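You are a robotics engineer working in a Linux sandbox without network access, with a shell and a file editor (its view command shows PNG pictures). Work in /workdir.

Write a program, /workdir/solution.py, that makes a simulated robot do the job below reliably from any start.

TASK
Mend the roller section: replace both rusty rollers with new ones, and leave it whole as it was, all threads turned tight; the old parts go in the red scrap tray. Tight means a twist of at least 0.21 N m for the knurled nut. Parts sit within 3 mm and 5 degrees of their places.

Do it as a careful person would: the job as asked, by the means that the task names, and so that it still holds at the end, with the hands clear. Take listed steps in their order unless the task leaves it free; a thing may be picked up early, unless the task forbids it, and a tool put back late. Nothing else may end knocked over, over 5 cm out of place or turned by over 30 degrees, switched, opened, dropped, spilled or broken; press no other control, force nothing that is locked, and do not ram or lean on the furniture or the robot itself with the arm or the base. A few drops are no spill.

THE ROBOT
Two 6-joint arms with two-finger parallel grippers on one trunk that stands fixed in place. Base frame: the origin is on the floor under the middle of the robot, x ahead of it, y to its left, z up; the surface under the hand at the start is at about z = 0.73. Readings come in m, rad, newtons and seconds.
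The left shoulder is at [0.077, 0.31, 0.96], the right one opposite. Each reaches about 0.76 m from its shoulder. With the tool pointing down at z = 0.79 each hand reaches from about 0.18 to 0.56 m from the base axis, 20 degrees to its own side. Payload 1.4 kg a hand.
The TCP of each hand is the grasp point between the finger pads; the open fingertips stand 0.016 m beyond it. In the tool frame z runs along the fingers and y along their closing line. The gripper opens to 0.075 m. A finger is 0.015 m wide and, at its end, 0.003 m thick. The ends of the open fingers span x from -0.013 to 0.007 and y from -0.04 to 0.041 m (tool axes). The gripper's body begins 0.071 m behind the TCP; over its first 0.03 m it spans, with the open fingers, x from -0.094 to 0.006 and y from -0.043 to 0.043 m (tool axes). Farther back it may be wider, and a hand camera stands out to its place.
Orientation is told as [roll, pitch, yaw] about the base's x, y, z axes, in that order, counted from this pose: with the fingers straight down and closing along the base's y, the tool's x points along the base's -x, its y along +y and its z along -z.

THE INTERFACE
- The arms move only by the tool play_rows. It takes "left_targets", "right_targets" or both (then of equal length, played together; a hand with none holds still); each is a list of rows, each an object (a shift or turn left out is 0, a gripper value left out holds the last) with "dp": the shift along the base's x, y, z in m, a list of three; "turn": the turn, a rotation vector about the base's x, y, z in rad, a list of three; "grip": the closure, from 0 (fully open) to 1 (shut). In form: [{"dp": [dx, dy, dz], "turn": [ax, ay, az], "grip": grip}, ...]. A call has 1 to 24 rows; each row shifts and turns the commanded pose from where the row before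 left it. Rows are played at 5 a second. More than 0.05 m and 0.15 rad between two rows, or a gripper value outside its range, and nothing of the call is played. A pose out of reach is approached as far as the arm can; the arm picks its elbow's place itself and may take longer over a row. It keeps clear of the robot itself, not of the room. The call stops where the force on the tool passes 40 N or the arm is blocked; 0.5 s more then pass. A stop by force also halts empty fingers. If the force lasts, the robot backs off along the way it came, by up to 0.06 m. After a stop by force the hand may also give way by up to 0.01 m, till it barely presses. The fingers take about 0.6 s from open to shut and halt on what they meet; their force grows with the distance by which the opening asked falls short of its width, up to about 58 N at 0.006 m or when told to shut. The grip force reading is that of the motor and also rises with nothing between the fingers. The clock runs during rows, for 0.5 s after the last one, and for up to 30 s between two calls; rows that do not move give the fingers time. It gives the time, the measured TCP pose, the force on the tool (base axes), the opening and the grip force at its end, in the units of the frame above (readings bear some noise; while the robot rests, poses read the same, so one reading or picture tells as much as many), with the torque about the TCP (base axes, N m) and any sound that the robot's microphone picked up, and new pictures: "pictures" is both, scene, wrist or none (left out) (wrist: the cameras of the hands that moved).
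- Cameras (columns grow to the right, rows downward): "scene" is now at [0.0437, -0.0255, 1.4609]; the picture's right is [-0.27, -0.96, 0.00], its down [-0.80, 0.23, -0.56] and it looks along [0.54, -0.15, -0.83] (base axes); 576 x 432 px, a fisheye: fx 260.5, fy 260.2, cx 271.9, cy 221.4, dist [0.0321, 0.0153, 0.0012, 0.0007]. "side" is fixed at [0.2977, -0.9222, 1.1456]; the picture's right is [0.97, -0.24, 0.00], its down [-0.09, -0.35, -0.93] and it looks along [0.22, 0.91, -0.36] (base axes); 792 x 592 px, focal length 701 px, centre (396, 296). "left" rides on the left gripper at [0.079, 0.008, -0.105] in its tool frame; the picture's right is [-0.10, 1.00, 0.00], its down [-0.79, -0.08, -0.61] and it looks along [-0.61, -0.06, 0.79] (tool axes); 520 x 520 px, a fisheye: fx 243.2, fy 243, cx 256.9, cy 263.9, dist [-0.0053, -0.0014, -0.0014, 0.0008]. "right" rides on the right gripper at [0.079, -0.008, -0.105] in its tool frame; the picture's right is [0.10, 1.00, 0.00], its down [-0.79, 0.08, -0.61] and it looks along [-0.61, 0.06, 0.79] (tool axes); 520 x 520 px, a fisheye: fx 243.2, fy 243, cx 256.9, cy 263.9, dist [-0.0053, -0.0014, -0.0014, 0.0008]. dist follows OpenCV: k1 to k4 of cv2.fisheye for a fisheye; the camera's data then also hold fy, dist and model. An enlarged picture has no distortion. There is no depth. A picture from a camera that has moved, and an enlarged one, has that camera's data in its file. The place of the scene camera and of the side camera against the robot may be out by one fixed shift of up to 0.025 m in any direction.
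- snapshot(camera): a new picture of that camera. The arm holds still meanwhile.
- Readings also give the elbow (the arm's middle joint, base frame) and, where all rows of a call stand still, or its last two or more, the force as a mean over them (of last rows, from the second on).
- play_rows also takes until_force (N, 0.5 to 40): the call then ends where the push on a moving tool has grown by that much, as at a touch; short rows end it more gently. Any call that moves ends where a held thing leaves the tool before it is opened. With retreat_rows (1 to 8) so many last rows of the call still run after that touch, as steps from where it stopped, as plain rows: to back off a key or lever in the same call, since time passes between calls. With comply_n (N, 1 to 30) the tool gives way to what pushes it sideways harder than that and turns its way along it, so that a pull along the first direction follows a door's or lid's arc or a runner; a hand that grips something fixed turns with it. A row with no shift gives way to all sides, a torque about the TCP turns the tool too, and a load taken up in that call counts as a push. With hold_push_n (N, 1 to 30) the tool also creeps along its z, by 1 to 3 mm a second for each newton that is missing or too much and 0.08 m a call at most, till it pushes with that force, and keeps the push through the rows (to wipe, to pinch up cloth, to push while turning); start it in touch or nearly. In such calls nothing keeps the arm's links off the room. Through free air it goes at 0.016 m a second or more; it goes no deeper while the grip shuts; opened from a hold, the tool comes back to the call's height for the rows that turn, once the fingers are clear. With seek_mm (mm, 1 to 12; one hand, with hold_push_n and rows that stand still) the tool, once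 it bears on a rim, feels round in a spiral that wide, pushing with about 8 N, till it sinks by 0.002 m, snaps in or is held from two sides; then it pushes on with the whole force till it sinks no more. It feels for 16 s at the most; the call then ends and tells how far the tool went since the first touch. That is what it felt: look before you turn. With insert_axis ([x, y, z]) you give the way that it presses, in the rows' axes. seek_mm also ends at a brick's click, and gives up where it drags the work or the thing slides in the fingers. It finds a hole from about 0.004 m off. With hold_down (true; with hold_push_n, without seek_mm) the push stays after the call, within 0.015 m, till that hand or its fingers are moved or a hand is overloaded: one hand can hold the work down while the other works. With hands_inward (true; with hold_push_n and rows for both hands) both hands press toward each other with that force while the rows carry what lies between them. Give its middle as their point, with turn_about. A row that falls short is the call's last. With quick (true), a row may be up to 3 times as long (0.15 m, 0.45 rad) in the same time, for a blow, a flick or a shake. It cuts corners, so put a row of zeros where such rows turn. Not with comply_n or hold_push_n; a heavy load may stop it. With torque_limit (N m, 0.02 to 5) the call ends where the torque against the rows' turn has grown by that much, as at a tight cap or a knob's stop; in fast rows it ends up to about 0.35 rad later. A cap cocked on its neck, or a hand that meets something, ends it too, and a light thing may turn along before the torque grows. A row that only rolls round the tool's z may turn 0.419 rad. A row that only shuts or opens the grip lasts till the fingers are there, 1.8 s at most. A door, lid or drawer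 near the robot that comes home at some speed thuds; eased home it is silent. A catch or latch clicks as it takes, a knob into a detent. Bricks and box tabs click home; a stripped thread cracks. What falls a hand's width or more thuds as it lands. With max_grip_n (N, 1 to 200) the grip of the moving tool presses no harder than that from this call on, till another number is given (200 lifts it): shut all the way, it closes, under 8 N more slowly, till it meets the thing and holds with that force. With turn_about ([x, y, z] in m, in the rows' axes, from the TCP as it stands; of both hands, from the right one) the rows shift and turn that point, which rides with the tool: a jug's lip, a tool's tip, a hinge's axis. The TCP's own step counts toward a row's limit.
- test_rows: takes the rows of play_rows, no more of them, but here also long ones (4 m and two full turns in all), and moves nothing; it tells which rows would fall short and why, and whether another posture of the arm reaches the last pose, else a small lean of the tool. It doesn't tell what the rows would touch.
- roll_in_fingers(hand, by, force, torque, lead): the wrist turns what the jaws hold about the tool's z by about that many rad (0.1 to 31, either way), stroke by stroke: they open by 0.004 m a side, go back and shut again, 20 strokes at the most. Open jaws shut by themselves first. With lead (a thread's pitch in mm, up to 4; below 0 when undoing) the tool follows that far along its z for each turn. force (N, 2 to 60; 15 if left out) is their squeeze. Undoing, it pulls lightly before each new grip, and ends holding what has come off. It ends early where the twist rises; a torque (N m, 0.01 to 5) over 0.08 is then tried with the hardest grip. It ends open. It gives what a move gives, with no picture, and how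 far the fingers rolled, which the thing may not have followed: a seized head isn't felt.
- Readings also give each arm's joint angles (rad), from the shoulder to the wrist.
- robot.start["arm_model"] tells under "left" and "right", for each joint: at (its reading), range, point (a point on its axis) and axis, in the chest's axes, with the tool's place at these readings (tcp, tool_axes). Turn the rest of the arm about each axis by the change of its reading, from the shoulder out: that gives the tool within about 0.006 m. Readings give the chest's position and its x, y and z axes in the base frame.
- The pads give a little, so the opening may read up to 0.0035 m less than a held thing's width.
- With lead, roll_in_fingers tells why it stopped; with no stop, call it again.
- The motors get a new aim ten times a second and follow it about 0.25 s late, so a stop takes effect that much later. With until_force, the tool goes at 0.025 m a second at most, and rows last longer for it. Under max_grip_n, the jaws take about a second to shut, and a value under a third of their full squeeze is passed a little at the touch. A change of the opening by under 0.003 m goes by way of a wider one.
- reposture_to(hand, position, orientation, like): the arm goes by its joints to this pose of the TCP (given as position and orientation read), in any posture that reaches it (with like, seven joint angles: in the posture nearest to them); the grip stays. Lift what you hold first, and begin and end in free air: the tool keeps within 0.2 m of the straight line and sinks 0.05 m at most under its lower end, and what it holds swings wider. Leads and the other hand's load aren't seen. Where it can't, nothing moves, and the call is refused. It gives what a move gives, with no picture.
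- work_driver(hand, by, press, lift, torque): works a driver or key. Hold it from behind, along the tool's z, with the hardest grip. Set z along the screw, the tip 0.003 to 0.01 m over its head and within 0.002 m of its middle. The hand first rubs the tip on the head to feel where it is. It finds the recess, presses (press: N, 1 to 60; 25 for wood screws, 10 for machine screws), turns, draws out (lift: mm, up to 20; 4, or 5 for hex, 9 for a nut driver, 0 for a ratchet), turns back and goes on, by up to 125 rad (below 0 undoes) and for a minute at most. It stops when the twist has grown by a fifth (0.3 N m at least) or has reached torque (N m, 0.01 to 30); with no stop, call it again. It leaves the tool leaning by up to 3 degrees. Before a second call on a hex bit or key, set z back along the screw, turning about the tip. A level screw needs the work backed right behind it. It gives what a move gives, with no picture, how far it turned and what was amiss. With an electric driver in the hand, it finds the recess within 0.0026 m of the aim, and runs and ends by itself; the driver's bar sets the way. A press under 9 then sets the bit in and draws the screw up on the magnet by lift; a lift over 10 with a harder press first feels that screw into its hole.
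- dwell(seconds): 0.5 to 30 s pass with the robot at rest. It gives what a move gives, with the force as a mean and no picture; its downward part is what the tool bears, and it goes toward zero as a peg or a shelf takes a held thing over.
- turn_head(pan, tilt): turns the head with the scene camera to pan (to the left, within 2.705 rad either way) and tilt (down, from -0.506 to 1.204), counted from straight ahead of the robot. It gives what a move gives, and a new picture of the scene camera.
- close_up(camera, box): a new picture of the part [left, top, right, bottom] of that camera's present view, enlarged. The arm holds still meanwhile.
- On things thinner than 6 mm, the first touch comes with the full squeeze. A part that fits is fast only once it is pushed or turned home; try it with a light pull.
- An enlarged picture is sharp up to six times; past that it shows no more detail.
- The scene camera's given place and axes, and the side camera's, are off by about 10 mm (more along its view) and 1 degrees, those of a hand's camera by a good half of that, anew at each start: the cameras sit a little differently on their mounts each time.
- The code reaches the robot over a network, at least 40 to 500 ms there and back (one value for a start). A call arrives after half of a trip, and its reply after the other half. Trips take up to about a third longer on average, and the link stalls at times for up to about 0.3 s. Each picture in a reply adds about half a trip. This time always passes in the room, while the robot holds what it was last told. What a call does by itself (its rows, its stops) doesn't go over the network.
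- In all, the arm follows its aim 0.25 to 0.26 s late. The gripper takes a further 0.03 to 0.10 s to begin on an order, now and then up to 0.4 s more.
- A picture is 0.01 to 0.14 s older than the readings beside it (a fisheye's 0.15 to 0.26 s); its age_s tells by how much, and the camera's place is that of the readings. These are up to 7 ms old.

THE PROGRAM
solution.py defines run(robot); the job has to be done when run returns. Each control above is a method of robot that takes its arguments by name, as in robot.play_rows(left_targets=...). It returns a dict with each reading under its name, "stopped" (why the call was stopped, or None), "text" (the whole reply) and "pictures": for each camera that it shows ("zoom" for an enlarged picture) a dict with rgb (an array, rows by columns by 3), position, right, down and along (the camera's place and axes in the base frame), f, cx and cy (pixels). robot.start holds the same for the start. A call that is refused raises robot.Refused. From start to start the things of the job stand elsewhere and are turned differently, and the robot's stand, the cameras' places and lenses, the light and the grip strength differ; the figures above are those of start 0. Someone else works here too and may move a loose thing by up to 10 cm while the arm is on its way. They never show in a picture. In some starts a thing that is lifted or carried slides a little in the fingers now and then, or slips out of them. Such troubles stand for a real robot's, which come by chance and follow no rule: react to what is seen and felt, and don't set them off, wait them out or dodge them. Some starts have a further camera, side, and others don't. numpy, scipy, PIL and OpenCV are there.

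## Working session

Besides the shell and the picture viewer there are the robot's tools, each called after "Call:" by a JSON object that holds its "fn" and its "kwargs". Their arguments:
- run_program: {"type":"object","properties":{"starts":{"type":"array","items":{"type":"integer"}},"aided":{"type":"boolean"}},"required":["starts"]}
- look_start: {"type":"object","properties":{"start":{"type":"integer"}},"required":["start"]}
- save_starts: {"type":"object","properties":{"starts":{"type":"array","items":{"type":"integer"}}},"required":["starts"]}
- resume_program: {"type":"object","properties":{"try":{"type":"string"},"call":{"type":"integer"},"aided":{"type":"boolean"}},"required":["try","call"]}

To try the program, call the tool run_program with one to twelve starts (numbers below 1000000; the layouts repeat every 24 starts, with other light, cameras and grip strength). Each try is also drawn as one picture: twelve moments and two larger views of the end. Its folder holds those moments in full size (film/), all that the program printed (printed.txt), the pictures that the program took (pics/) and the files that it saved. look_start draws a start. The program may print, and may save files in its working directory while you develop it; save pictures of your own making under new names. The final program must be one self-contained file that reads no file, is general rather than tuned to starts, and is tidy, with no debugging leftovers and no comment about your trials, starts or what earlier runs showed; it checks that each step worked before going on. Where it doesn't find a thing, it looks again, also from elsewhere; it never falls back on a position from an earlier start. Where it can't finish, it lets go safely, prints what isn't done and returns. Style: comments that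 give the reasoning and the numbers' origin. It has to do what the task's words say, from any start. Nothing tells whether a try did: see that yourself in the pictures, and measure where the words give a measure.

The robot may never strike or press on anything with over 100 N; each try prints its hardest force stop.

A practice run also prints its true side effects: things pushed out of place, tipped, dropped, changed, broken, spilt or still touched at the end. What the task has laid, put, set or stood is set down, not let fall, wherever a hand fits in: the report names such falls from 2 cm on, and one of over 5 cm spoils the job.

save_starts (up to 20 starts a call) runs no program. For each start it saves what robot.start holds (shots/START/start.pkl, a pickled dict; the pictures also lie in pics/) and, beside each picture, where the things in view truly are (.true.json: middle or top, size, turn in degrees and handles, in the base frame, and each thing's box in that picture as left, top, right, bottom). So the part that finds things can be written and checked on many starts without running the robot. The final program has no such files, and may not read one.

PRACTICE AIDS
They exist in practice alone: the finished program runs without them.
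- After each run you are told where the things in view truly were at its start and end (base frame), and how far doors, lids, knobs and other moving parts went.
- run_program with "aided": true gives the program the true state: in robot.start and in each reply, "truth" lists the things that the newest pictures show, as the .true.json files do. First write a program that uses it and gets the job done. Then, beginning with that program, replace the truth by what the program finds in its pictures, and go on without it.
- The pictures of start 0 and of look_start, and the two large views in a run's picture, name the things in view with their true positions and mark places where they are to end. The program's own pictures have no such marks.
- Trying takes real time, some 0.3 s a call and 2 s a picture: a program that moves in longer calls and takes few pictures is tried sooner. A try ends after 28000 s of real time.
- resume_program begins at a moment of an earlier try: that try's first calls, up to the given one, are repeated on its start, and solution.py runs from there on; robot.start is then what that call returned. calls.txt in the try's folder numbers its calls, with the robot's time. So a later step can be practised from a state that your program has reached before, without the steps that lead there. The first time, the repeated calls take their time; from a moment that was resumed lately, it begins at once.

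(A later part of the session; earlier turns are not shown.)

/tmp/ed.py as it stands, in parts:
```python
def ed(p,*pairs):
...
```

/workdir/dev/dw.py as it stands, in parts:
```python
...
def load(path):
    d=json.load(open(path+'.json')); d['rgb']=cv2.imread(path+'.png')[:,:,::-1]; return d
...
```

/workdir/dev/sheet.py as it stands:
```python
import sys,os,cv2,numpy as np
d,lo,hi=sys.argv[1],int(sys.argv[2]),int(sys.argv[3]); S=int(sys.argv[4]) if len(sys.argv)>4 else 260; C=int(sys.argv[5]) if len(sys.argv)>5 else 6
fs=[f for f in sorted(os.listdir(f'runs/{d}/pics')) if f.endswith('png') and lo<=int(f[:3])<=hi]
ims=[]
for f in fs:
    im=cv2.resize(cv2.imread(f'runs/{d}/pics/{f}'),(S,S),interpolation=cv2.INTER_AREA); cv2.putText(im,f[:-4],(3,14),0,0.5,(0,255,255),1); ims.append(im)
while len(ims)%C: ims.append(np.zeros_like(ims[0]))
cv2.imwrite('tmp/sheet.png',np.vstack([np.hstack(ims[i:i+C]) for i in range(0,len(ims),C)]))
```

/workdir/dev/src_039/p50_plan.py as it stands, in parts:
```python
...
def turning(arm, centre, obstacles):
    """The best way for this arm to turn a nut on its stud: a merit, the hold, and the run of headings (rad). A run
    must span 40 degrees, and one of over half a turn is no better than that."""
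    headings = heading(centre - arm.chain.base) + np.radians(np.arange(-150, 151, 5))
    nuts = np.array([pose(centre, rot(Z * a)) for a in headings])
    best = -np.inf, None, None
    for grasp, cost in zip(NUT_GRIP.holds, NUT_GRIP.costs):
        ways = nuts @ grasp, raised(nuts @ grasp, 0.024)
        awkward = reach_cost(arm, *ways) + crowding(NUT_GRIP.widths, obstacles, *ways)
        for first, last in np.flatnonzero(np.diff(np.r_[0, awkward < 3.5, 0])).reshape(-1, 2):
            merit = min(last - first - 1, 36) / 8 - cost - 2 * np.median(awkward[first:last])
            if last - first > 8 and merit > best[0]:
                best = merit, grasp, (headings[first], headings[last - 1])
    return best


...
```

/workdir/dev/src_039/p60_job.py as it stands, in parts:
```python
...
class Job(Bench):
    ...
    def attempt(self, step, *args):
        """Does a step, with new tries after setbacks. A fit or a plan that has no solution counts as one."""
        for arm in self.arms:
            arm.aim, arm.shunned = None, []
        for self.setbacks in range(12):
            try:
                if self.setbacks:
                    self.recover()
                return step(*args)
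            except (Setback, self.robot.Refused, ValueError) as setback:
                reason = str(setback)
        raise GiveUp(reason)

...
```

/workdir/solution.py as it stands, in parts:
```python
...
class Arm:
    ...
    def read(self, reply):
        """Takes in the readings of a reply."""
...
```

```bash
cd /workdir && grep -n snapshot runs/039_start357/calls.txt | awk -F: '$1>330 && $1<460{print $2}' | tr '\n' ';'; echo; sed -n '386,450p' runs/039_start357/calls.txt | awk '{printf "%s %.1f %s; ", $1, $2-p, substr($4,1,4); p=$2}'; python3 - <<'E'
import json,numpy as np
for n in (384,390,393,408,435,441,450,462,543):
    print(n,json.load(open(f'/workdir/runs/039_start357/pics/{n}_left.json'))['position'])
E
```

```text
331 962.9 s snapshot;334 973.7 s snapshot;340 986.7 s snapshot;343 995.0 s snapshot;357 1023.6 s snapshot;383 1117.6 s snapshot;388 1129.9 s snapshot;397 1155.1 s snapshot;408 1187.4 s snapshot;
386 1125.9 play; 387 3.7 play; 388 0.3 snap; 389 3.9 play; 390 3.1 play; 391 3.0 play; 392 3.4 play; 393 3.5 play; 394 1.3 dwel; 395 3.2 play; 396 3.5 play; 397 0.3 snap; 398 4.1 play; 399 3.4 play; 400 3.5 play; 401 2.8 play; 402 3.3 play; 403 3.4 play; 404 3.5 play; 405 1.4 dwel; 406 3.0 play; 407 3.6 play; 408 0.3 snap; 409 4.0 play; 410 3.3 play; 411 3.2 play; 412 3.1 play; 413 3.2 play; 414 3.5 play; 415 3.8 play; 416 5.5 play; 417 5.5 play; 418 5.3 play; 419 5.5 play; 420 5.2 play; 421 5.5 play; 422 5.5 play; 423 5.4 play; 424 5.5 play; 425 5.5 play; 426 5.5 play; 427 5.4 play; 428 5.3 play; 429 2.6 play; 430 1.8 play; 431 1.9 play; 432 1.6 play; 433 1.7 play; 434 1.4 play; 435 1.4 play; 436 1.7 play; 437 1.6 play; 438 1.9 play; 439 1.8 play; 440 2.1 play; 441 2.1 play; 442 5.3 play; 443 2.6 play; 444 1.8 play; 445 1.8 play; 446 1.7 play; 447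 1.9 play; 448 1.6 play; 449 1.4 play; 450 1.5 play; 384 [0.2877, 0.4758, 0.8732]
390 [0.304, 0.4841, 0.8434]
393 [0.4739, 0.3277, 0.9197]
408 [0.4701, 0.3262, 0.9]
435 [0.4508, 0.3236, 0.9405]
441 [0.4501, 0.3242, 0.9401]
450 [0.45, 0.324, 0.9398]
462 [0.45, 0.3247, 0.9409]
543 [0.4556, 0.3245, 0.9498]
```

```bash
cd /workdir && python3 - <<'E'
exec(open('/workdir/dev/ed.py').read())
ed('src/p50_plan.py',
"""                best = merit, grasp, (headings[first], headings[last - 1])
""","""                # At a run's very ends the elbow is nearly straight, and there the shoulder overshoots.
                best = merit, grasp, np.interp((0.06, 0.94), (0, 1), headings[[first, last - 1]])
""")
ed('src/p60_job.py',"for self.setbacks in range(12):","for self.setbacks in range(18):")
E
dev/mk.sh final && python3 dev/lint.py solution.py; diff dev/final_039.py solution.py; grep -n -i -E "twelve|dozen" solution.py; (timeout 100 python3 tmp/r5.py | cut -d'|' -f2 | head -12) & (timeout 100 python3 tmp/t8.py 038_start26 038_start322); wait
```

```text
no doc: ['hit', 'outline', 'goals']
long [] lines 2485
791c791
<     an upright one's edges."""
---
>     an upright one's edges, and a dark corner of something else shows up to half of those of some tipped one."""
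797c797
<         if share > best[1] + 0.05 * (tilt_of(best[0]) < 0.5):
---
>         if share > max(best[1] + 0.05 * (tilt_of(best[0]) < 0.5), 0.55 * (tilt_of(T) > 0.5)):
809,810c809,810
<     if thing.kind is BAR and share < 0.7 and thing.T[2, 3] < TABLE_Z + BAR_HEIGHT:
<         # A bar on the mat may have been tipped over.
---
>     if thing.kind is BAR and share < 0.7 and (doubt is ASLANT or thing.T[2, 3] < TABLE_Z + BAR_HEIGHT):
>         # A bar that has fallen may have tipped over.
1466c1466,1467
<                 best = merit, grasp, (headings[first], headings[last - 1])
---
>                 # At a run's very ends the elbow is nearly straight, and there the shoulder overshoots.
>                 best = merit, grasp, np.interp((0.06, 0.94), (0, 1), headings[[first, last - 1]])
2027c2028
<         for self.setbacks in range(12):
---
>         for self.setbacks in range(18):
[((0, 'near', 0, True), 6), ((45, 'near', 45, True), 2), ((180, 'near', 180, True), 2)]
upright near share [0.7  0.71 0.8 ] err [1.   2.17 2.39]
[]
 l lean 20 win 123 elbow  44  46 rate 0.6 0.5 0.5 .. 0.5 0.5 0.6
 r lean 28 win 110 elbow  49  45 rate 0.8 0.7 0.6 .. 0.7 0.8 1.0
 l lean 10 win 198 elbow  58  58 rate 0.2 0.2 0.2 .. 0.2 0.2 0.2
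 r lean 28 win 106 elbow  48  48 rate 0.8 0.7 0.6 .. 0.6 0.7 0.8
 r lean 42 win  79 elbow  48  54 rate 1.1 0.9 0.7 .. 0.7 0.7 0.9
 r lean 35 win  79 elbow  46  51 rate 1.0 0.8 0.6 .. 0.6 0.6 0.7
 r lean 28 win 123 elbow  48  50 rate 0.9 0.8 0.7 .. 0.7 0.8 0.9
 r lean 10 win 198 elbow  63  63 rate 0.2 0.2 0.2 .. 0.2 0.2 0.2
 r lean 28 win 114 elbow  49  50 rate 0.9 0.8 0.7 .. 0.7 0.7 0.8
 l lean 28 win 106 elbow  47  47 rate 0.8 0.7 0.6 .. 0.6 0.7 0.8
 r lean 35 win  97 elbow  46  50 rate 1.1 0.9 0.8 .. 0.7 0.8 1.0
 l lean 28 win  97 elbow  46  47 rate 0.8 0.7 0.6 .. 0.6 0.7 0.8
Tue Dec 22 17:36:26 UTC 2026
```

```bash
cd /workdir && cp solution.py dev/final_041.py && rm -rf dev/src_041 && cp -r src dev/src_041 && md5sum solution.py
```

```text
776d777e7acf980ba635eb283f30c91f  solution.py
```

Call:
{"fn": "run_program", "kwargs": {"starts": [358,359,360,362,363,364,365,367,369,371]}}

```text
start 358: the program ran to its end; ended at 1695 s after 621 calls; force stops 0; side effects: none; picture: runs/041_start358/film.png
truly, at the start (base frame, m): steel roller middle [0.452, 0.361, 0.758], turned -90.0 degrees; steel roller middle [0.495, -0.005, 0.774], turned -90.0 degrees; steel roller middle [0.585, 0.234, 0.752], turned 40.0 degrees; steel roller middle [0.495, -0.145, 0.774], turned -90.0 degrees; guide bar middle [0.402, -0.04, 0.789], turned -90.0 degrees; guide bar middle [0.588, -0.04, 0.789], turned -90.0 degrees; knurled nut middle [0.402, -0.04, 0.808], turned -90.0 degrees; knurled nut middle [0.588, -0.04, 0.808], turned -90.0 degrees; rusty roller middle [0.495, 0.065, 0.774], turned -90.0 degrees; rusty roller middle [0.495, -0.075, 0.774], turned -90.0 degrees; red scrap tray top [0.465, -0.375, 0.733], turned -90.0 degrees; scrap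 tray middle [0.465, -0.375, 0.752], turned -90.0 degrees; roller cradle middle [0.452, 0.325, 0.74], turned -90.0 degrees
truly, at the end (base frame, m): steel roller middle [0.496, 0.065, 0.774], turned -90.0 degrees; steel roller middle [0.495, -0.005, 0.774], turned -90.0 degrees; steel roller middle [0.496, -0.075, 0.774], turned 90.0 degrees; steel roller middle [0.495, -0.145, 0.774], turned -90.0 degrees; guide bar middle [0.402, -0.04, 0.789], turned -90.0 degrees; guide bar middle [0.588, -0.04, 0.789], turned -90.0 degrees; knurled nut middle [0.402, -0.04, 0.808], turned -83.0 degrees; knurled nut middle [0.588, -0.04, 0.808], turned -84.0 degrees; rusty roller middle [0.463, -0.415, 0.754], turned -90.0 degrees; rusty roller middle [0.465, -0.348, 0.754], turned -81.0 degrees; red scrap tray top [0.465, -0.375, 0.733], turned -90.0 degrees; divider middle [0.485, -0.805, 0.786], turned -90.0 degrees
truly, parts that move: brown mailer right inner wall turns from 90 (shut) to 0 (open) degrees: 0 at the start, 0 to 0 on the way, 0 at the end; brown mailer right wall top turns from 90 (shut) to 0 (open) degrees: 0 at the start, 0 to 0 on the way, 0 at the end
Both rusty rollers are replaced and in the scrap tray, and both nuts are tight.

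start 359: the program ran to its end; ended at 1364 s after 504 calls; force stops 0; side effects: none; picture: runs/041_start359/film.png
truly, at the start (base frame, m): steel roller middle [0.376, 0.368, 0.75], turned 127.0 degrees; steel roller middle [0.445, -0.055, 0.774], turned -90.0 degrees; steel roller middle [0.481, 0.138, 0.75], turned 96.0 degrees; steel roller middle [0.445, -0.195, 0.774], turned -90.0 degrees; guide bar middle [0.352, -0.09, 0.789], turned -90.0 degrees; guide bar middle [0.538, -0.09, 0.789], turned -90.0 degrees; knurled nut middle [0.352, -0.09, 0.808], turned -90.0 degrees; knurled nut middle [0.538, -0.09, 0.808], turned -90.0 degrees; rusty roller middle [0.445, 0.015, 0.774], turned -90.0 degrees; rusty roller middle [0.445, -0.125, 0.774], turned -90.0 degrees; red scrap tray top [0.415, -0.425, 0.733], turned -90.0 degrees; roller cradle middle [0.415, 0.23, 0.74], turned -90.0 degrees; scrap tray middle [0.415, -0.425, 0.752], turned -90.0 degrees
truly, at the end (base frame, m): steel roller middle [0.447, 0.015, 0.774], turned 90.0 degrees; steel roller middle [0.445, -0.055, 0.774], turned -90.0 degrees; steel roller middle [0.445, -0.125, 0.774], turned 90.0 degrees; steel roller middle [0.445, -0.195, 0.774], turned -90.0 degrees; guide bar middle [0.352, -0.09, 0.789], turned -90.0 degrees; guide bar middle [0.538, -0.09, 0.789], turned -90.0 degrees; knurled nut middle [0.352, -0.09, 0.808], turned -86.0 degrees; knurled nut middle [0.538, -0.09, 0.808], turned -76.0 degrees; rusty roller middle [0.414, -0.463, 0.754], turned -90.0 degrees; rusty roller middle [0.414, -0.397, 0.754], turned -81.0 degrees; red scrap tray top [0.415, -0.425, 0.733], turned -90.0 degrees; spare reflector middle [0.395, 0.735, 0.739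], turned 10.0 degrees; scrap tray middle [0.415, -0.425, 0.752], turned -90.0 degrees; brown mailer right inner wall middle [0.36, 0.861, 0.731], turned to 0.0 degrees (shut 90.0, open 0.0); brown mailer right front ear middle [0.263, 0.935, 0.731], turned to -0.0 degrees (shut 90.0, open 0.0); divider middle [0.435, -0.855, 0.786], turned -90.0 degrees
truly, parts that move: brown mailer right inner wall turns from 90 (shut) to 0 (open) degrees: 0 at the start, 0 to 0 on the way, 0 at the end; brown mailer right front ear turns from 90 (shut) to 0 (open) degrees: -0 at the start, -0 to -0 on the way, -0 at the end; brown mailer right wall top turns from 90 (shut) to 0 (open) degrees: 0 at the start, 0 to 0 on the way, 0 at the end
Both rusty rollers are replaced and in the scrap tray, and both nuts are tight.

start 360: the program ran to its end; ended at 1489 s after 540 calls; force stops 1, the hardest at 40 N; side effects: none; picture: runs/041_start360/film.png
truly, at the start (base frame, m): steel roller middle [0.521, 0.363, 0.75], turned -90.0 degrees; steel roller middle [0.495, -0.055, 0.774], turned -90.0 degrees; steel roller middle [0.502, 0.174, 0.758], turned -125.0 degrees; steel roller middle [0.495, -0.195, 0.774], turned -90.0 degrees; guide bar middle [0.402, -0.09, 0.789], turned -90.0 degrees; guide bar middle [0.588, -0.09, 0.789], turned -90.0 degrees; knurled nut middle [0.402, -0.09, 0.808], turned -90.0 degrees; knurled nut middle [0.588, -0.09, 0.808], turned -90.0 degrees; rusty roller middle [0.495, 0.015, 0.774], turned -90.0 degrees; rusty roller middle [0.495, -0.125, 0.774], turned -90.0 degrees; red scrap tray top [0.465, -0.425, 0.733], turned -90.0 degrees; roller cradle middle [0.523, 0.204, 0.74], turned -125.0 degrees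; scrap tray middle [0.465, -0.425, 0.752], turned -90.0 degrees; leaflet middle [0.747, -0.168, 0.863], turned -82.0 degrees
truly, at the end (base frame, m): steel roller middle [0.495, 0.015, 0.774], turned -90.0 degrees; steel roller middle [0.495, -0.055, 0.774], turned -90.0 degrees; steel roller middle [0.495, -0.125, 0.774], turned -90.0 degrees; steel roller middle [0.495, -0.195, 0.774], turned -90.0 degrees; guide bar middle [0.402, -0.091, 0.789], turned -90.0 degrees; guide bar middle [0.588, -0.09, 0.789], turned -90.0 degrees; knurled nut middle [0.402, -0.09, 0.808], turned -71.0 degrees; knurled nut middle [0.588, -0.09, 0.808], turned -102.0 degrees; rusty roller middle [0.463, -0.465, 0.754], turned -91.0 degrees; rusty roller middle [0.469, -0.398, 0.754], turned -82.0 degrees; red scrap tray top [0.465, -0.425, 0.733], turned -90.0 degrees; spare reflector middle [0.445, 0.735, 0.739], turned 10.0 degrees; scrap tray middle [0.465, -0.425, 0.752], turned -90.0 degrees; brown mailer right inner wall middle [0.41, 0.861, 0.731], turned to 0.0 degrees (shut 90.0, open 0.0); brown mailer right front ear middle [0.313, 0.935, 0.731], turned to -0.0 degrees (shut 90.0, open 0.0)
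truly, parts that move: brown mailer right front ear turns from 90 (shut) to 0 (open) degrees: -0 at the start, -0 to -0 on the way, -0 at the end; brown mailer right inner wall turns from 90 (shut) to 0 (open) degrees: 0 at the start, 0 to 0 on the way, 0 at the end; brown mailer right wall top turns from 90 (shut) to 0 (open) degrees: 0 at the start, 0 to 0 on the way, 0 at the end; brown mailer right outer wall turns from 90 (shut) to 0 (open) degrees: 0 at the start, 0 to 0 on the way, 0 at the end
Both rusty rollers are replaced and in the scrap tray, and both nuts are tight.

start 362: the program ran to its end; ended at 1518 s after 518 calls; force stops 0; side effects: none; picture: runs/041_start362/film.png
truly, at the start (base frame, m): steel roller middle [0.401, 0.44, 0.75], turned -54.0 degrees; steel roller middle [0.445, -0.005, 0.774], turned -90.0 degrees; steel roller middle [0.57, 0.211, 0.75], turned 142.0 degrees; steel roller middle [0.445, -0.145, 0.774], turned -90.0 degrees; guide bar middle [0.352, -0.04, 0.789], turned -90.0 degrees; guide bar middle [0.538, -0.04, 0.789], turned -90.0 degrees; knurled nut middle [0.352, -0.04, 0.808], turned -90.0 degrees; knurled nut middle [0.538, -0.04, 0.808], turned -90.0 degrees; rusty roller middle [0.445, 0.065, 0.774], turned -90.0 degrees; rusty roller middle [0.445, -0.075, 0.774], turned -90.0 degrees; red scrap tray top [0.415, -0.375, 0.733], turned -90.0 degrees; roller cradle middle [0.415, 0.28, 0.74], turned -90.0 degrees; scrap tray middle [0.415, -0.375, 0.752], turned -90.0 degrees
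truly, at the end (base frame, m): steel roller middle [0.446, 0.065, 0.774], turned -90.0 degrees; steel roller middle [0.445, -0.005, 0.774], turned -90.0 degrees; steel roller middle [0.445, -0.075, 0.774], turned 90.0 degrees; steel roller middle [0.445, -0.145, 0.774], turned -90.0 degrees; guide bar middle [0.352, -0.041, 0.789], turned -90.0 degrees; guide bar middle [0.538, -0.041, 0.789], turned -90.0 degrees; knurled nut middle [0.352, -0.04, 0.808], turned -88.0 degrees; knurled nut middle [0.538, -0.04, 0.808], turned -67.0 degrees; rusty roller middle [0.414, -0.411, 0.754], turned -90.0 degrees; rusty roller middle [0.415, -0.351, 0.754], turned -82.0 degrees; red scrap tray top [0.415, -0.375, 0.733], turned -90.0 degrees; divider middle [0.435, -0.805, 0.786], turned -90.0 degrees; spare reflector middle [0.395, 0.785, 0.739], turned 10.0 degrees; slotted stand middle [0.435, -0.855, 0.745], turned -90.0 degrees; scrap tray middle [0.415, -0.375, 0.752], turned -90.0 degrees
truly, parts that move: brown mailer right inner wall turns from 90 (shut) to 0 (open) degrees: 0 at the start, 0 to 0 on the way, 0 at the end
Both rusty rollers are replaced and in the scrap tray, and both nuts are tight.

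start 363: the program ran to its end; ended at 1395 s after 536 calls; force stops 0; side effects: none; picture: runs/041_start363/film.png
truly, at the start (base frame, m): steel roller middle [0.387, 0.326, 0.75], turned -56.0 degrees; steel roller middle [0.495, -0.055, 0.774], turned -90.0 degrees; steel roller middle [0.53, 0.108, 0.75], turned -89.0 degrees; steel roller middle [0.495, -0.195, 0.774], turned -90.0 degrees; guide bar middle [0.402, -0.09, 0.789], turned -90.0 degrees; guide bar middle [0.588, -0.09, 0.789], turned -90.0 degrees; knurled nut middle [0.402, -0.09, 0.808], turned -90.0 degrees; knurled nut middle [0.588, -0.09, 0.808], turned -90.0 degrees; rusty roller middle [0.495, 0.015, 0.774], turned -90.0 degrees; rusty roller middle [0.495, -0.125, 0.774], turned -90.0 degrees; red scrap tray top [0.465, -0.425, 0.733], turned -90.0 degrees; scrap tray middle [0.465, -0.425, 0.752], turned -90.0 degrees; roller cradle middle [0.465, 0.23, 0.74], turned -90.0 degrees
truly, at the end (base frame, m): steel roller middle [0.494, 0.015, 0.774], turned -90.0 degrees; steel roller middle [0.495, -0.055, 0.774], turned -90.0 degrees; steel roller middle [0.495, -0.125, 0.774], turned -90.0 degrees; steel roller middle [0.495, -0.195, 0.774], turned -90.0 degrees; guide bar middle [0.402, -0.091, 0.789], turned -90.0 degrees; guide bar middle [0.588, -0.09, 0.789], turned -90.0 degrees; knurled nut middle [0.402, -0.09, 0.808], turned -94.0 degrees; knurled nut middle [0.588, -0.09, 0.808], turned -99.0 degrees; rusty roller middle [0.479, -0.452, 0.754], turned -90.0 degrees; rusty roller middle [0.465, -0.396, 0.754], turned -81.0 degrees; red scrap tray top [0.465, -0.425, 0.733], turned -90.0 degrees; spare reflector middle [0.445, 0.735, 0.739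], turned 10.0 degrees
truly, parts that move: brown mailer right front ear turns from 90 (shut) to 0 (open) degrees: -0 at the start, -0 to -0 on the way, -0 at the end; brown mailer right inner wall turns from 90 (shut) to 0 (open) degrees: 0 at the start, 0 to 0 on the way, 0 at the end; brown mailer right wall top turns from 90 (shut) to 0 (open) degrees: 0 at the start, 0 to 0 on the way, 0 at the end
Both rusty rollers are replaced and in the scrap tray, and both nuts are tight.

start 364: the program ran to its end; ended at 1418 s after 547 calls; force stops 0; side effects: none; picture: runs/041_start364/film.png
truly, at the start (base frame, m): steel roller middle [0.436, 0.271, 0.75], turned -73.0 degrees; steel roller middle [0.545, -0.105, 0.774], turned -90.0 degrees; steel roller middle [0.417, 0.061, 0.75], turned 93.0 degrees; steel roller middle [0.545, -0.245, 0.774], turned -90.0 degrees; guide bar middle [0.452, -0.14, 0.789], turned -90.0 degrees; guide bar middle [0.638, -0.14, 0.789], turned -90.0 degrees; knurled nut middle [0.452, -0.14, 0.808], turned -90.0 degrees; knurled nut middle [0.638, -0.14, 0.808], turned -90.0 degrees; rusty roller middle [0.545, -0.035, 0.774], turned -90.0 degrees; rusty roller middle [0.545, -0.175, 0.774], turned -90.0 degrees; red scrap tray top [0.515, -0.475, 0.733], turned -90.0 degrees; roller cradle middle [0.515, 0.18, 0.74], turned -90.0 degrees; scrap tray middle [0.515, -0.475, 0.752], turned -90.0 degrees
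truly, at the end (base frame, m): steel roller middle [0.546, -0.035, 0.774], turned -90.0 degrees; steel roller middle [0.545, -0.105, 0.774], turned -90.0 degrees; steel roller middle [0.547, -0.175, 0.774], turned 90.0 degrees; steel roller middle [0.545, -0.245, 0.774], turned -90.0 degrees; guide bar middle [0.452, -0.14, 0.789], turned -90.0 degrees; guide bar middle [0.638, -0.14, 0.789], turned -90.0 degrees; knurled nut middle [0.497, -0.348, 0.74], turned -25.0 degrees; knurled nut middle [0.375, 0.152, 0.74], turned -21.0 degrees; rusty roller middle [0.499, -0.501, 0.754], turned -90.0 degrees; rusty roller middle [0.514, -0.446, 0.754], turned -99.0 degrees; red scrap tray top [0.515, -0.475, 0.733], turned -90.0 degrees; spare reflector middle [0.495, 0.685, 0.739], turned 10.0 degrees; brown mailer right front ear middle [0.363, 0.885, 0.731], turned to -0.0 degrees (shut 90.0, open 0.0)
truly, parts that move: brown mailer right front ear turns from 90 (shut) to 0 (open) degrees: -0 at the start, -0 to -0 on the way, -0 at the end; brown mailer right inner wall turns from 90 (shut) to 0 (open) degrees: 0 at the start, 0 to 0 on the way, 0 at the end; brown mailer right wall top turns from 90 (shut) to 0 (open) degrees: 0 at the start, 0 to 0 on the way, 0 at the end; brown mailer right outer wall turns from 90 (shut) to 0 (open) degrees: 0 at the start, 0 to 0 on the way, 0 at the end
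Stopped: the right arm fell short. Not done: screwing the nuts tight, clearing the hands.

start 365: the program ran to its end; ended at 1587 s after 532 calls; force stops 0; side effects: none; picture: runs/041_start365/film.png
truly, at the start (base frame, m): steel roller middle [0.435, 0.297, 0.75], turned 58.0 degrees; steel roller middle [0.495, -0.155, 0.774], turned -90.0 degrees; steel roller middle [0.503, 0.066, 0.758], turned -62.0 degrees; steel roller middle [0.495, -0.295, 0.774], turned -90.0 degrees; guide bar middle [0.402, -0.19, 0.789], turned -90.0 degrees; guide bar middle [0.588, -0.19, 0.789], turned -90.0 degrees; knurled nut middle [0.402, -0.19, 0.808], turned -90.0 degrees; knurled nut middle [0.588, -0.19, 0.808], turned -90.0 degrees; rusty roller middle [0.495, -0.085, 0.774], turned -90.0 degrees; rusty roller middle [0.495, -0.225, 0.774], turned -90.0 degrees; red scrap tray top [0.465, -0.525, 0.733], turned -90.0 degrees; roller cradle middle [0.486, 0.098, 0.74], turned -62.0 degrees
truly, at the end (base frame, m): steel roller middle [0.497, -0.085, 0.774], turned 90.0 degrees; steel roller middle [0.495, -0.155, 0.774], turned -90.0 degrees; steel roller middle [0.497, -0.225, 0.774], turned -90.0 degrees; steel roller middle [0.495, -0.295, 0.774], turned -90.0 degrees; guide bar middle [0.403, -0.19, 0.789], turned -90.0 degrees; guide bar middle [0.588, -0.189, 0.789], turned -90.0 degrees; knurled nut middle [0.402, -0.19, 0.808], turned -28.0 degrees; knurled nut middle [0.588, -0.19, 0.808], turned -81.0 degrees; rusty roller middle [0.464, -0.563, 0.754], turned -90.0 degrees; rusty roller middle [0.465, -0.497, 0.754], turned -81.0 degrees; red scrap tray top [0.465, -0.525, 0.733], turned -90.0 degrees; brown mailer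 right front ear middle [0.313, 0.835, 0.731], turned to -0.0 degrees (shut 90.0, open 0.0); spare reflector middle [0.445, 0.635, 0.739], turned 10.0 degrees; brown mailer right inner wall middle [0.41, 0.761, 0.731], turned to 0.0 degrees (shut 90.0, open 0.0); brown mailer right wall top middle [0.41, 0.795, 0.731], turned to 0.0 degrees (shut 90.0, open 0.0); scrap tray middle [0.465, -0.525, 0.752], turned -90.0 degrees
truly, parts that move: brown mailer right inner wall turns from 90 (shut) to 0 (open) degrees: 0 at the start, 0 to 0 on the way, 0 at the end; brown mailer right front ear turns from 90 (shut) to 0 (open) degrees: -0 at the start, -0 to -0 on the way, -0 at the end; brown mailer right wall top turns from 90 (shut) to 0 (open) degrees: 0 at the start, 0 to 0 on the way, 0 at the end; brown mailer right outer wall turns from 90 (shut) to 0 (open) degrees: 0 at the start, 0 to 0 on the way, 0 at the end
Both rusty rollers are replaced and in the scrap tray, and both nuts are tight.

start 367: the program ran to its end; ended at 1182 s after 472 calls; force stops 0; side effects: none; picture: runs/041_start367/film.png
truly, at the start (base frame, m): steel roller middle [0.462, 0.329, 0.758], turned -102.0 degrees; steel roller middle [0.395, -0.005, 0.774], turned -90.0 degrees; steel roller middle [0.347, 0.182, 0.75], turned 81.0 degrees; steel roller middle [0.395, -0.145, 0.774], turned -90.0 degrees; guide bar middle [0.302, -0.04, 0.789], turned -90.0 degrees; guide bar middle [0.488, -0.04, 0.789], turned -90.0 degrees; knurled nut middle [0.302, -0.04, 0.808], turned -90.0 degrees; knurled nut middle [0.488, -0.04, 0.808], turned -90.0 degrees; rusty roller middle [0.395, 0.065, 0.774], turned -90.0 degrees; rusty roller middle [0.395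, -0.075, 0.774], turned -90.0 degrees; red scrap tray top [0.365, -0.375, 0.733], turned -90.0 degrees; roller cradle middle [0.455, 0.294, 0.74], turned -102.0 degrees; scrap tray middle [0.365, -0.375, 0.752], turned -90.0 degrees; leaflet middle [0.666, -0.105, 0.863], turned -78.0 degrees
truly, at the end (base frame, m): steel roller middle [0.394, 0.065, 0.774], turned -90.0 degrees; steel roller middle [0.395, -0.005, 0.774], turned -90.0 degrees; steel roller middle [0.395, -0.075, 0.774], turned 90.0 degrees; steel roller middle [0.395, -0.145, 0.774], turned -90.0 degrees; guide bar middle [0.302, -0.041, 0.789], turned -90.0 degrees; guide bar middle [0.488, -0.04, 0.789], turned -90.0 degrees; knurled nut middle [0.302, -0.04, 0.808], turned -112.0 degrees; knurled nut middle [0.488, -0.04, 0.808], turned -65.0 degrees; rusty roller middle [0.363, -0.348, 0.754], turned -98.0 degrees; rusty roller middle [0.366, -0.404, 0.754], turned -98.0 degrees; red scrap tray top [0.365, -0.375, 0.733], turned -90.0 degrees; spare reflector middle [0.345, 0.785, 0.739], turned 10.0 degrees; divider middle [0.385, -0.805, 0.786], turned -90.0 degrees; scrap tray middle [0.365, -0.375, 0.752], turned -90.0 degrees; brown mailer right inner wall middle [0.31, 0.911, 0.731], turned to 0.0 degrees (shut 90.0, open 0.0); slotted stand middle [0.385, -0.855, 0.745], turned -90.0 degrees
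truly, parts that move: brown mailer right inner wall turns from 90 (shut) to 0 (open) degrees: 0 at the start, 0 to 0 on the way, 0 at the end; brown mailer right wall top turns from 90 (shut) to 0 (open) degrees: 0 at the start, 0 to 0 on the way, 0 at the end
Both rusty rollers are replaced and in the scrap tray, and both nuts are tight.

start 369: the program ran to its end; ended at 1578 s after 554 calls; force stops 0; side effects: none; picture: runs/041_start369/film.png
truly, at the start (base frame, m): steel roller middle [0.564, 0.228, 0.75], turned 82.0 degrees; steel roller middle [0.445, 0.045, 0.774], turned -90.0 degrees; steel roller middle [0.448, 0.337, 0.758], turned -87.0 degrees; steel roller middle [0.445, -0.095, 0.774], turned -90.0 degrees; guide bar middle [0.352, 0.01, 0.789], turned -90.0 degrees; guide bar middle [0.538, 0.01, 0.789], turned -90.0 degrees; knurled nut middle [0.352, 0.01, 0.808], turned -90.0 degrees; knurled nut middle [0.538, 0.01, 0.808], turned -90.0 degrees; rusty roller middle [0.445, 0.115, 0.774], turned -90.0 degrees; rusty roller middle [0.445, -0.025, 0.774], turned -90.0 degrees; red scrap tray top [0.415, -0.325, 0.733], turned -90.0 degrees; roller cradle middle [0.446, 0.373, 0.74], turned -87.0 degrees; scrap tray middle [0.415, -0.325, 0.752], turned -90.0 degrees
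truly, at the end (base frame, m): steel roller middle [0.445, -0.025, 0.774], turned 90.0 degrees; steel roller middle [0.445, 0.045, 0.774], turned -90.0 degrees; steel roller middle [0.445, 0.115, 0.774], turned -90.0 degrees; steel roller middle [0.445, -0.095, 0.774], turned -90.0 degrees; guide bar middle [0.352, 0.011, 0.789], turned -90.0 degrees; guide bar middle [0.538, 0.01, 0.789], turned -90.0 degrees; knurled nut middle [0.352, 0.01, 0.808], turned -96.0 degrees; knurled nut middle [0.538, 0.01, 0.808], turned -70.0 degrees; rusty roller middle [0.412, -0.365, 0.754], turned -90.0 degrees; rusty roller middle [0.413, -0.3, 0.754], turned -82.0 degrees; red scrap tray top [0.415, -0.325, 0.733], turned -90.0 degrees; divider middle [0.435, -0.755, 0.786], turned -90.0 degrees; spare reflector middle [0.395, 0.835, 0.739], turned 10.0 degrees; slotted stand middle [0.435, -0.805, 0.745], turned -90.0 degrees; order card middle [0.435, -0.856, 0.775], turned 0.0 degrees
Both rusty rollers are replaced and in the scrap tray, and both nuts are tight.

start 371: the program ran to its end; ended at 1865 s after 625 calls; force stops 0; side effects: none; picture: runs/041_start371/film.png
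truly, at the start (base frame, m): steel roller middle [0.379, 0.374, 0.75], turned -77.0 degrees; steel roller middle [0.445, -0.055, 0.774], turned -90.0 degrees; steel roller middle [0.325, 0.117, 0.75], turned -106.0 degrees; steel roller middle [0.445, -0.195, 0.774], turned -90.0 degrees; guide bar middle [0.352, -0.09, 0.789], turned -90.0 degrees; guide bar middle [0.538, -0.09, 0.789], turned -90.0 degrees; knurled nut middle [0.352, -0.09, 0.808], turned -90.0 degrees; knurled nut middle [0.538, -0.09, 0.808], turned -90.0 degrees; rusty roller middle [0.445, 0.015, 0.774], turned -90.0 degrees; rusty roller middle [0.445, -0.125, 0.774], turned -90.0 degrees; red scrap tray top [0.415, -0.425, 0.733], turned -90.0 degrees; roller cradle middle [0.415, 0.23, 0.74], turned -90.0 degrees; scrap tray middle [0.415, -0.425, 0.752], turned -90.0 degrees
truly, at the end (base frame, m): steel roller middle [0.446, 0.015, 0.774], turned -90.0 degrees; steel roller middle [0.445, -0.055, 0.774], turned -90.0 degrees; steel roller middle [0.444, -0.125, 0.774], turned 90.0 degrees; steel roller middle [0.445, -0.195, 0.774], turned -90.0 degrees; guide bar middle [0.353, -0.09, 0.789], turned -90.0 degrees; guide bar middle [0.538, -0.09, 0.789], turned -90.0 degrees; knurled nut middle [0.352, -0.09, 0.808], turned 3.0 degrees; knurled nut middle [0.538, -0.09, 0.808], turned -56.0 degrees; rusty roller middle [0.428, -0.45, 0.754], turned -90.0 degrees; rusty roller middle [0.412, -0.397, 0.754], turned -82.0 degrees; red scrap tray top [0.415, -0.425, 0.733], turned -90.0 degrees; spare reflector middle [0.395, 0.735, 0.739], turned 10.0 degrees; scrap tray middle [0.415, -0.425, 0.752], turned -90.0 degrees; brown mailer right inner wall middle [0.36, 0.861, 0.731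], turned to 0.0 degrees (shut 90.0, open 0.0); brown mailer right front ear middle [0.263, 0.935, 0.731], turned to -0.0 degrees (shut 90.0, open 0.0); divider middle [0.435, -0.855, 0.786], turned -90.0 degrees
truly, parts that move: brown mailer right inner wall turns from 90 (shut) to 0 (open) degrees: 0 at the start, 0 to 0 on the way, 0 at the end; brown mailer right front ear turns from 90 (shut) to 0 (open) degrees: -0 at the start, -0 to -0 on the way, -0 at the end; brown mailer right wall top turns from 90 (shut) to 0 (open) degrees: 0 at the start, 0 to 0 on the way, 0 at the end
Both rusty rollers are replaced and in the scrap tray, and both nuts are tight.
```

```bash
cd /workdir; for d in runs/041_start*; do echo $d reposture=$(grep -c reposture $d/calls.txt) pics=$(ls $d/pics | grep -c png); done; ls runs/041_start364/pics | grep png | tail -22 | tr '\n' ' '; echo; sed -n '425,547p' runs/041_start364/calls.txt | awk '{printf "%s %.1f %s; ", $1, $2-p, substr($4,1,4); p=$2}'; N=$(ls runs/041_start364/pics | grep png | tail -12 | head -1 | cut -c1-3); python3 dev/sheet.py 041_start364 $N 999 250 6; for f in $(ls runs/041_start364/pics/*.json | tail -8); do echo ${f##*/} $(cut -c1-48 $f); done
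```

```text
runs/041_start358 reposture=0 pics=84
runs/041_start359 reposture=0 pics=75
runs/041_start360 reposture=1 pics=69
runs/041_start362 reposture=0 pics=69
runs/041_start363 reposture=0 pics=71
runs/041_start364 reposture=20 pics=75
runs/041_start365 reposture=0 pics=75
runs/041_start367 reposture=0 pics=69
runs/041_start369 reposture=0 pics=74
runs/041_start371 reposture=1 pics=72
417_right.png 419_right.png 424_right.png 426_right.png 436_right.png 438_right.png 444_left.png 451_left.png 453_left.png 469_left.png 471_left.png 476_right.png 481_right.png 484_right.png 502_right.png 505_right.png 510_right.png 512_right.png 525_right.png 528_right.png 533_right.png 537_right.png 
425 1208.5 play; 426 3.0 play; 427 1.1 dwel; 428 0.2 snap; 429 3.4 play; 430 5.5 play; 431 0.1 snap; 432 3.4 play; 433 1.2 dwel; 434 1.5 play; 435 1.1 dwel; 436 1.8 play; 437 2.3 play; 438 1.1 dwel; 439 1.4 play; 440 1.4 play; 441 1.7 play; 442 1.8 play; 443 1.8 play; 444 1.9 play; 445 1.6 play; 446 1.2 play; 447 2.7 play; 448 0.1 snap; 449 6.4 play; 450 5.4 play; 451 0.2 snap; 452 3.5 play; 453 1.2 play; 454 3.0 play; 455 1.2 dwel; 456 0.1 snap; 457 5.2 play; 458 0.1 snap; 459 3.7 play; 460 1.0 dwel; 461 1.7 play; 462 1.1 dwel; 463 3.2 play; 464 1.2 dwel; 465 2.1 play; 466 1.4 play; 467 1.2 dwel; 468 1.2 play; 469 2.5 play; 470 0.1 snap; 471 3.7 play; 472 5.5 play; 473 0.1 snap; 474 6.6 dwel; 475 1.1 dwel; 476 4.0 play; 477 5.2 play; 478 0.3 snap; 479 5.1 dwel; 480 4.1 play; 481 5.6 play; 482 0.1 snap; 483 7.2 dwel; 484 1.1 dwel; 485 1.6 play; 486 1.2 dwel; 487 1.1 dwel; 488 0.8 repo; 489 0.9 play; 490 1.1 dwel; 491 1.1 dwel; 492 1.2 dwel; 493 0.8 repo; 494 0.8 play; 495 1.1 dwel; 496 1.2 dwel; 497 0.9 repo; 498 0.8 play; 499 1.1 dwel; 500 1.1 dwel; 501 0.9 repo; 502 0.8 play; 503 1.1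 dwel; 504 1.1 dwel; 505 0.9 repo; 506 0.8 play; 507 1.1 dwel; 508 1.2 dwel; 509 0.8 repo; 510 0.9 play; 511 1.1 dwel; 512 1.1 dwel; 513 0.9 repo; 514 0.8 play; 515 1.1 dwel; 516 1.1 dwel; 517 0.9 repo; 518 0.8 play; 519 1.1 dwel; 520 1.2 dwel; 521 0.8 repo; 522 0.8 play; 523 1.2 dwel; 524 1.1 dwel; 525 0.8 repo; 526 0.8 play; 527 1.1 dwel; 528 1.2 dwel; 529 0.8 repo; 530 0.9 play; 531 1.0 dwel; 532 1.2 dwel; 533 0.8 repo; 534 0.8 play; 535 1.2 dwel; 536 1.1 dwel; 537 0.9 repo; 538 0.8 play; 539 1.2 dwel; 540 1.1 dwel; 541 0.8 repo; 542 0.9 play; 543 1.1 dwel; 544 0.9 repo; 545 0.8 play; 546 5.4 play; 547 5.4 play; 502_right.json {"position": [0.6097, -0.3037, 0.8847], "right":
505_right.json {"position": [0.3989, -0.2492, 0.9106], "right":
510_right.json {"position": [0.3984, -0.249, 0.9026], "right":
512_right.json {"position": [0.4559, -0.2271, 0.9526], "right":
525_right.json {"position": [0.4581, -0.2266, 0.9602], "right":
528_right.json {"position": [0.2579, 0.0284, 0.8117], "right":
533_right.json {"position": [0.3865, -0.0142, 0.8096], "right":
537_right.json {"position": [0.215, 0.1136, 0.8132], "right": [
```

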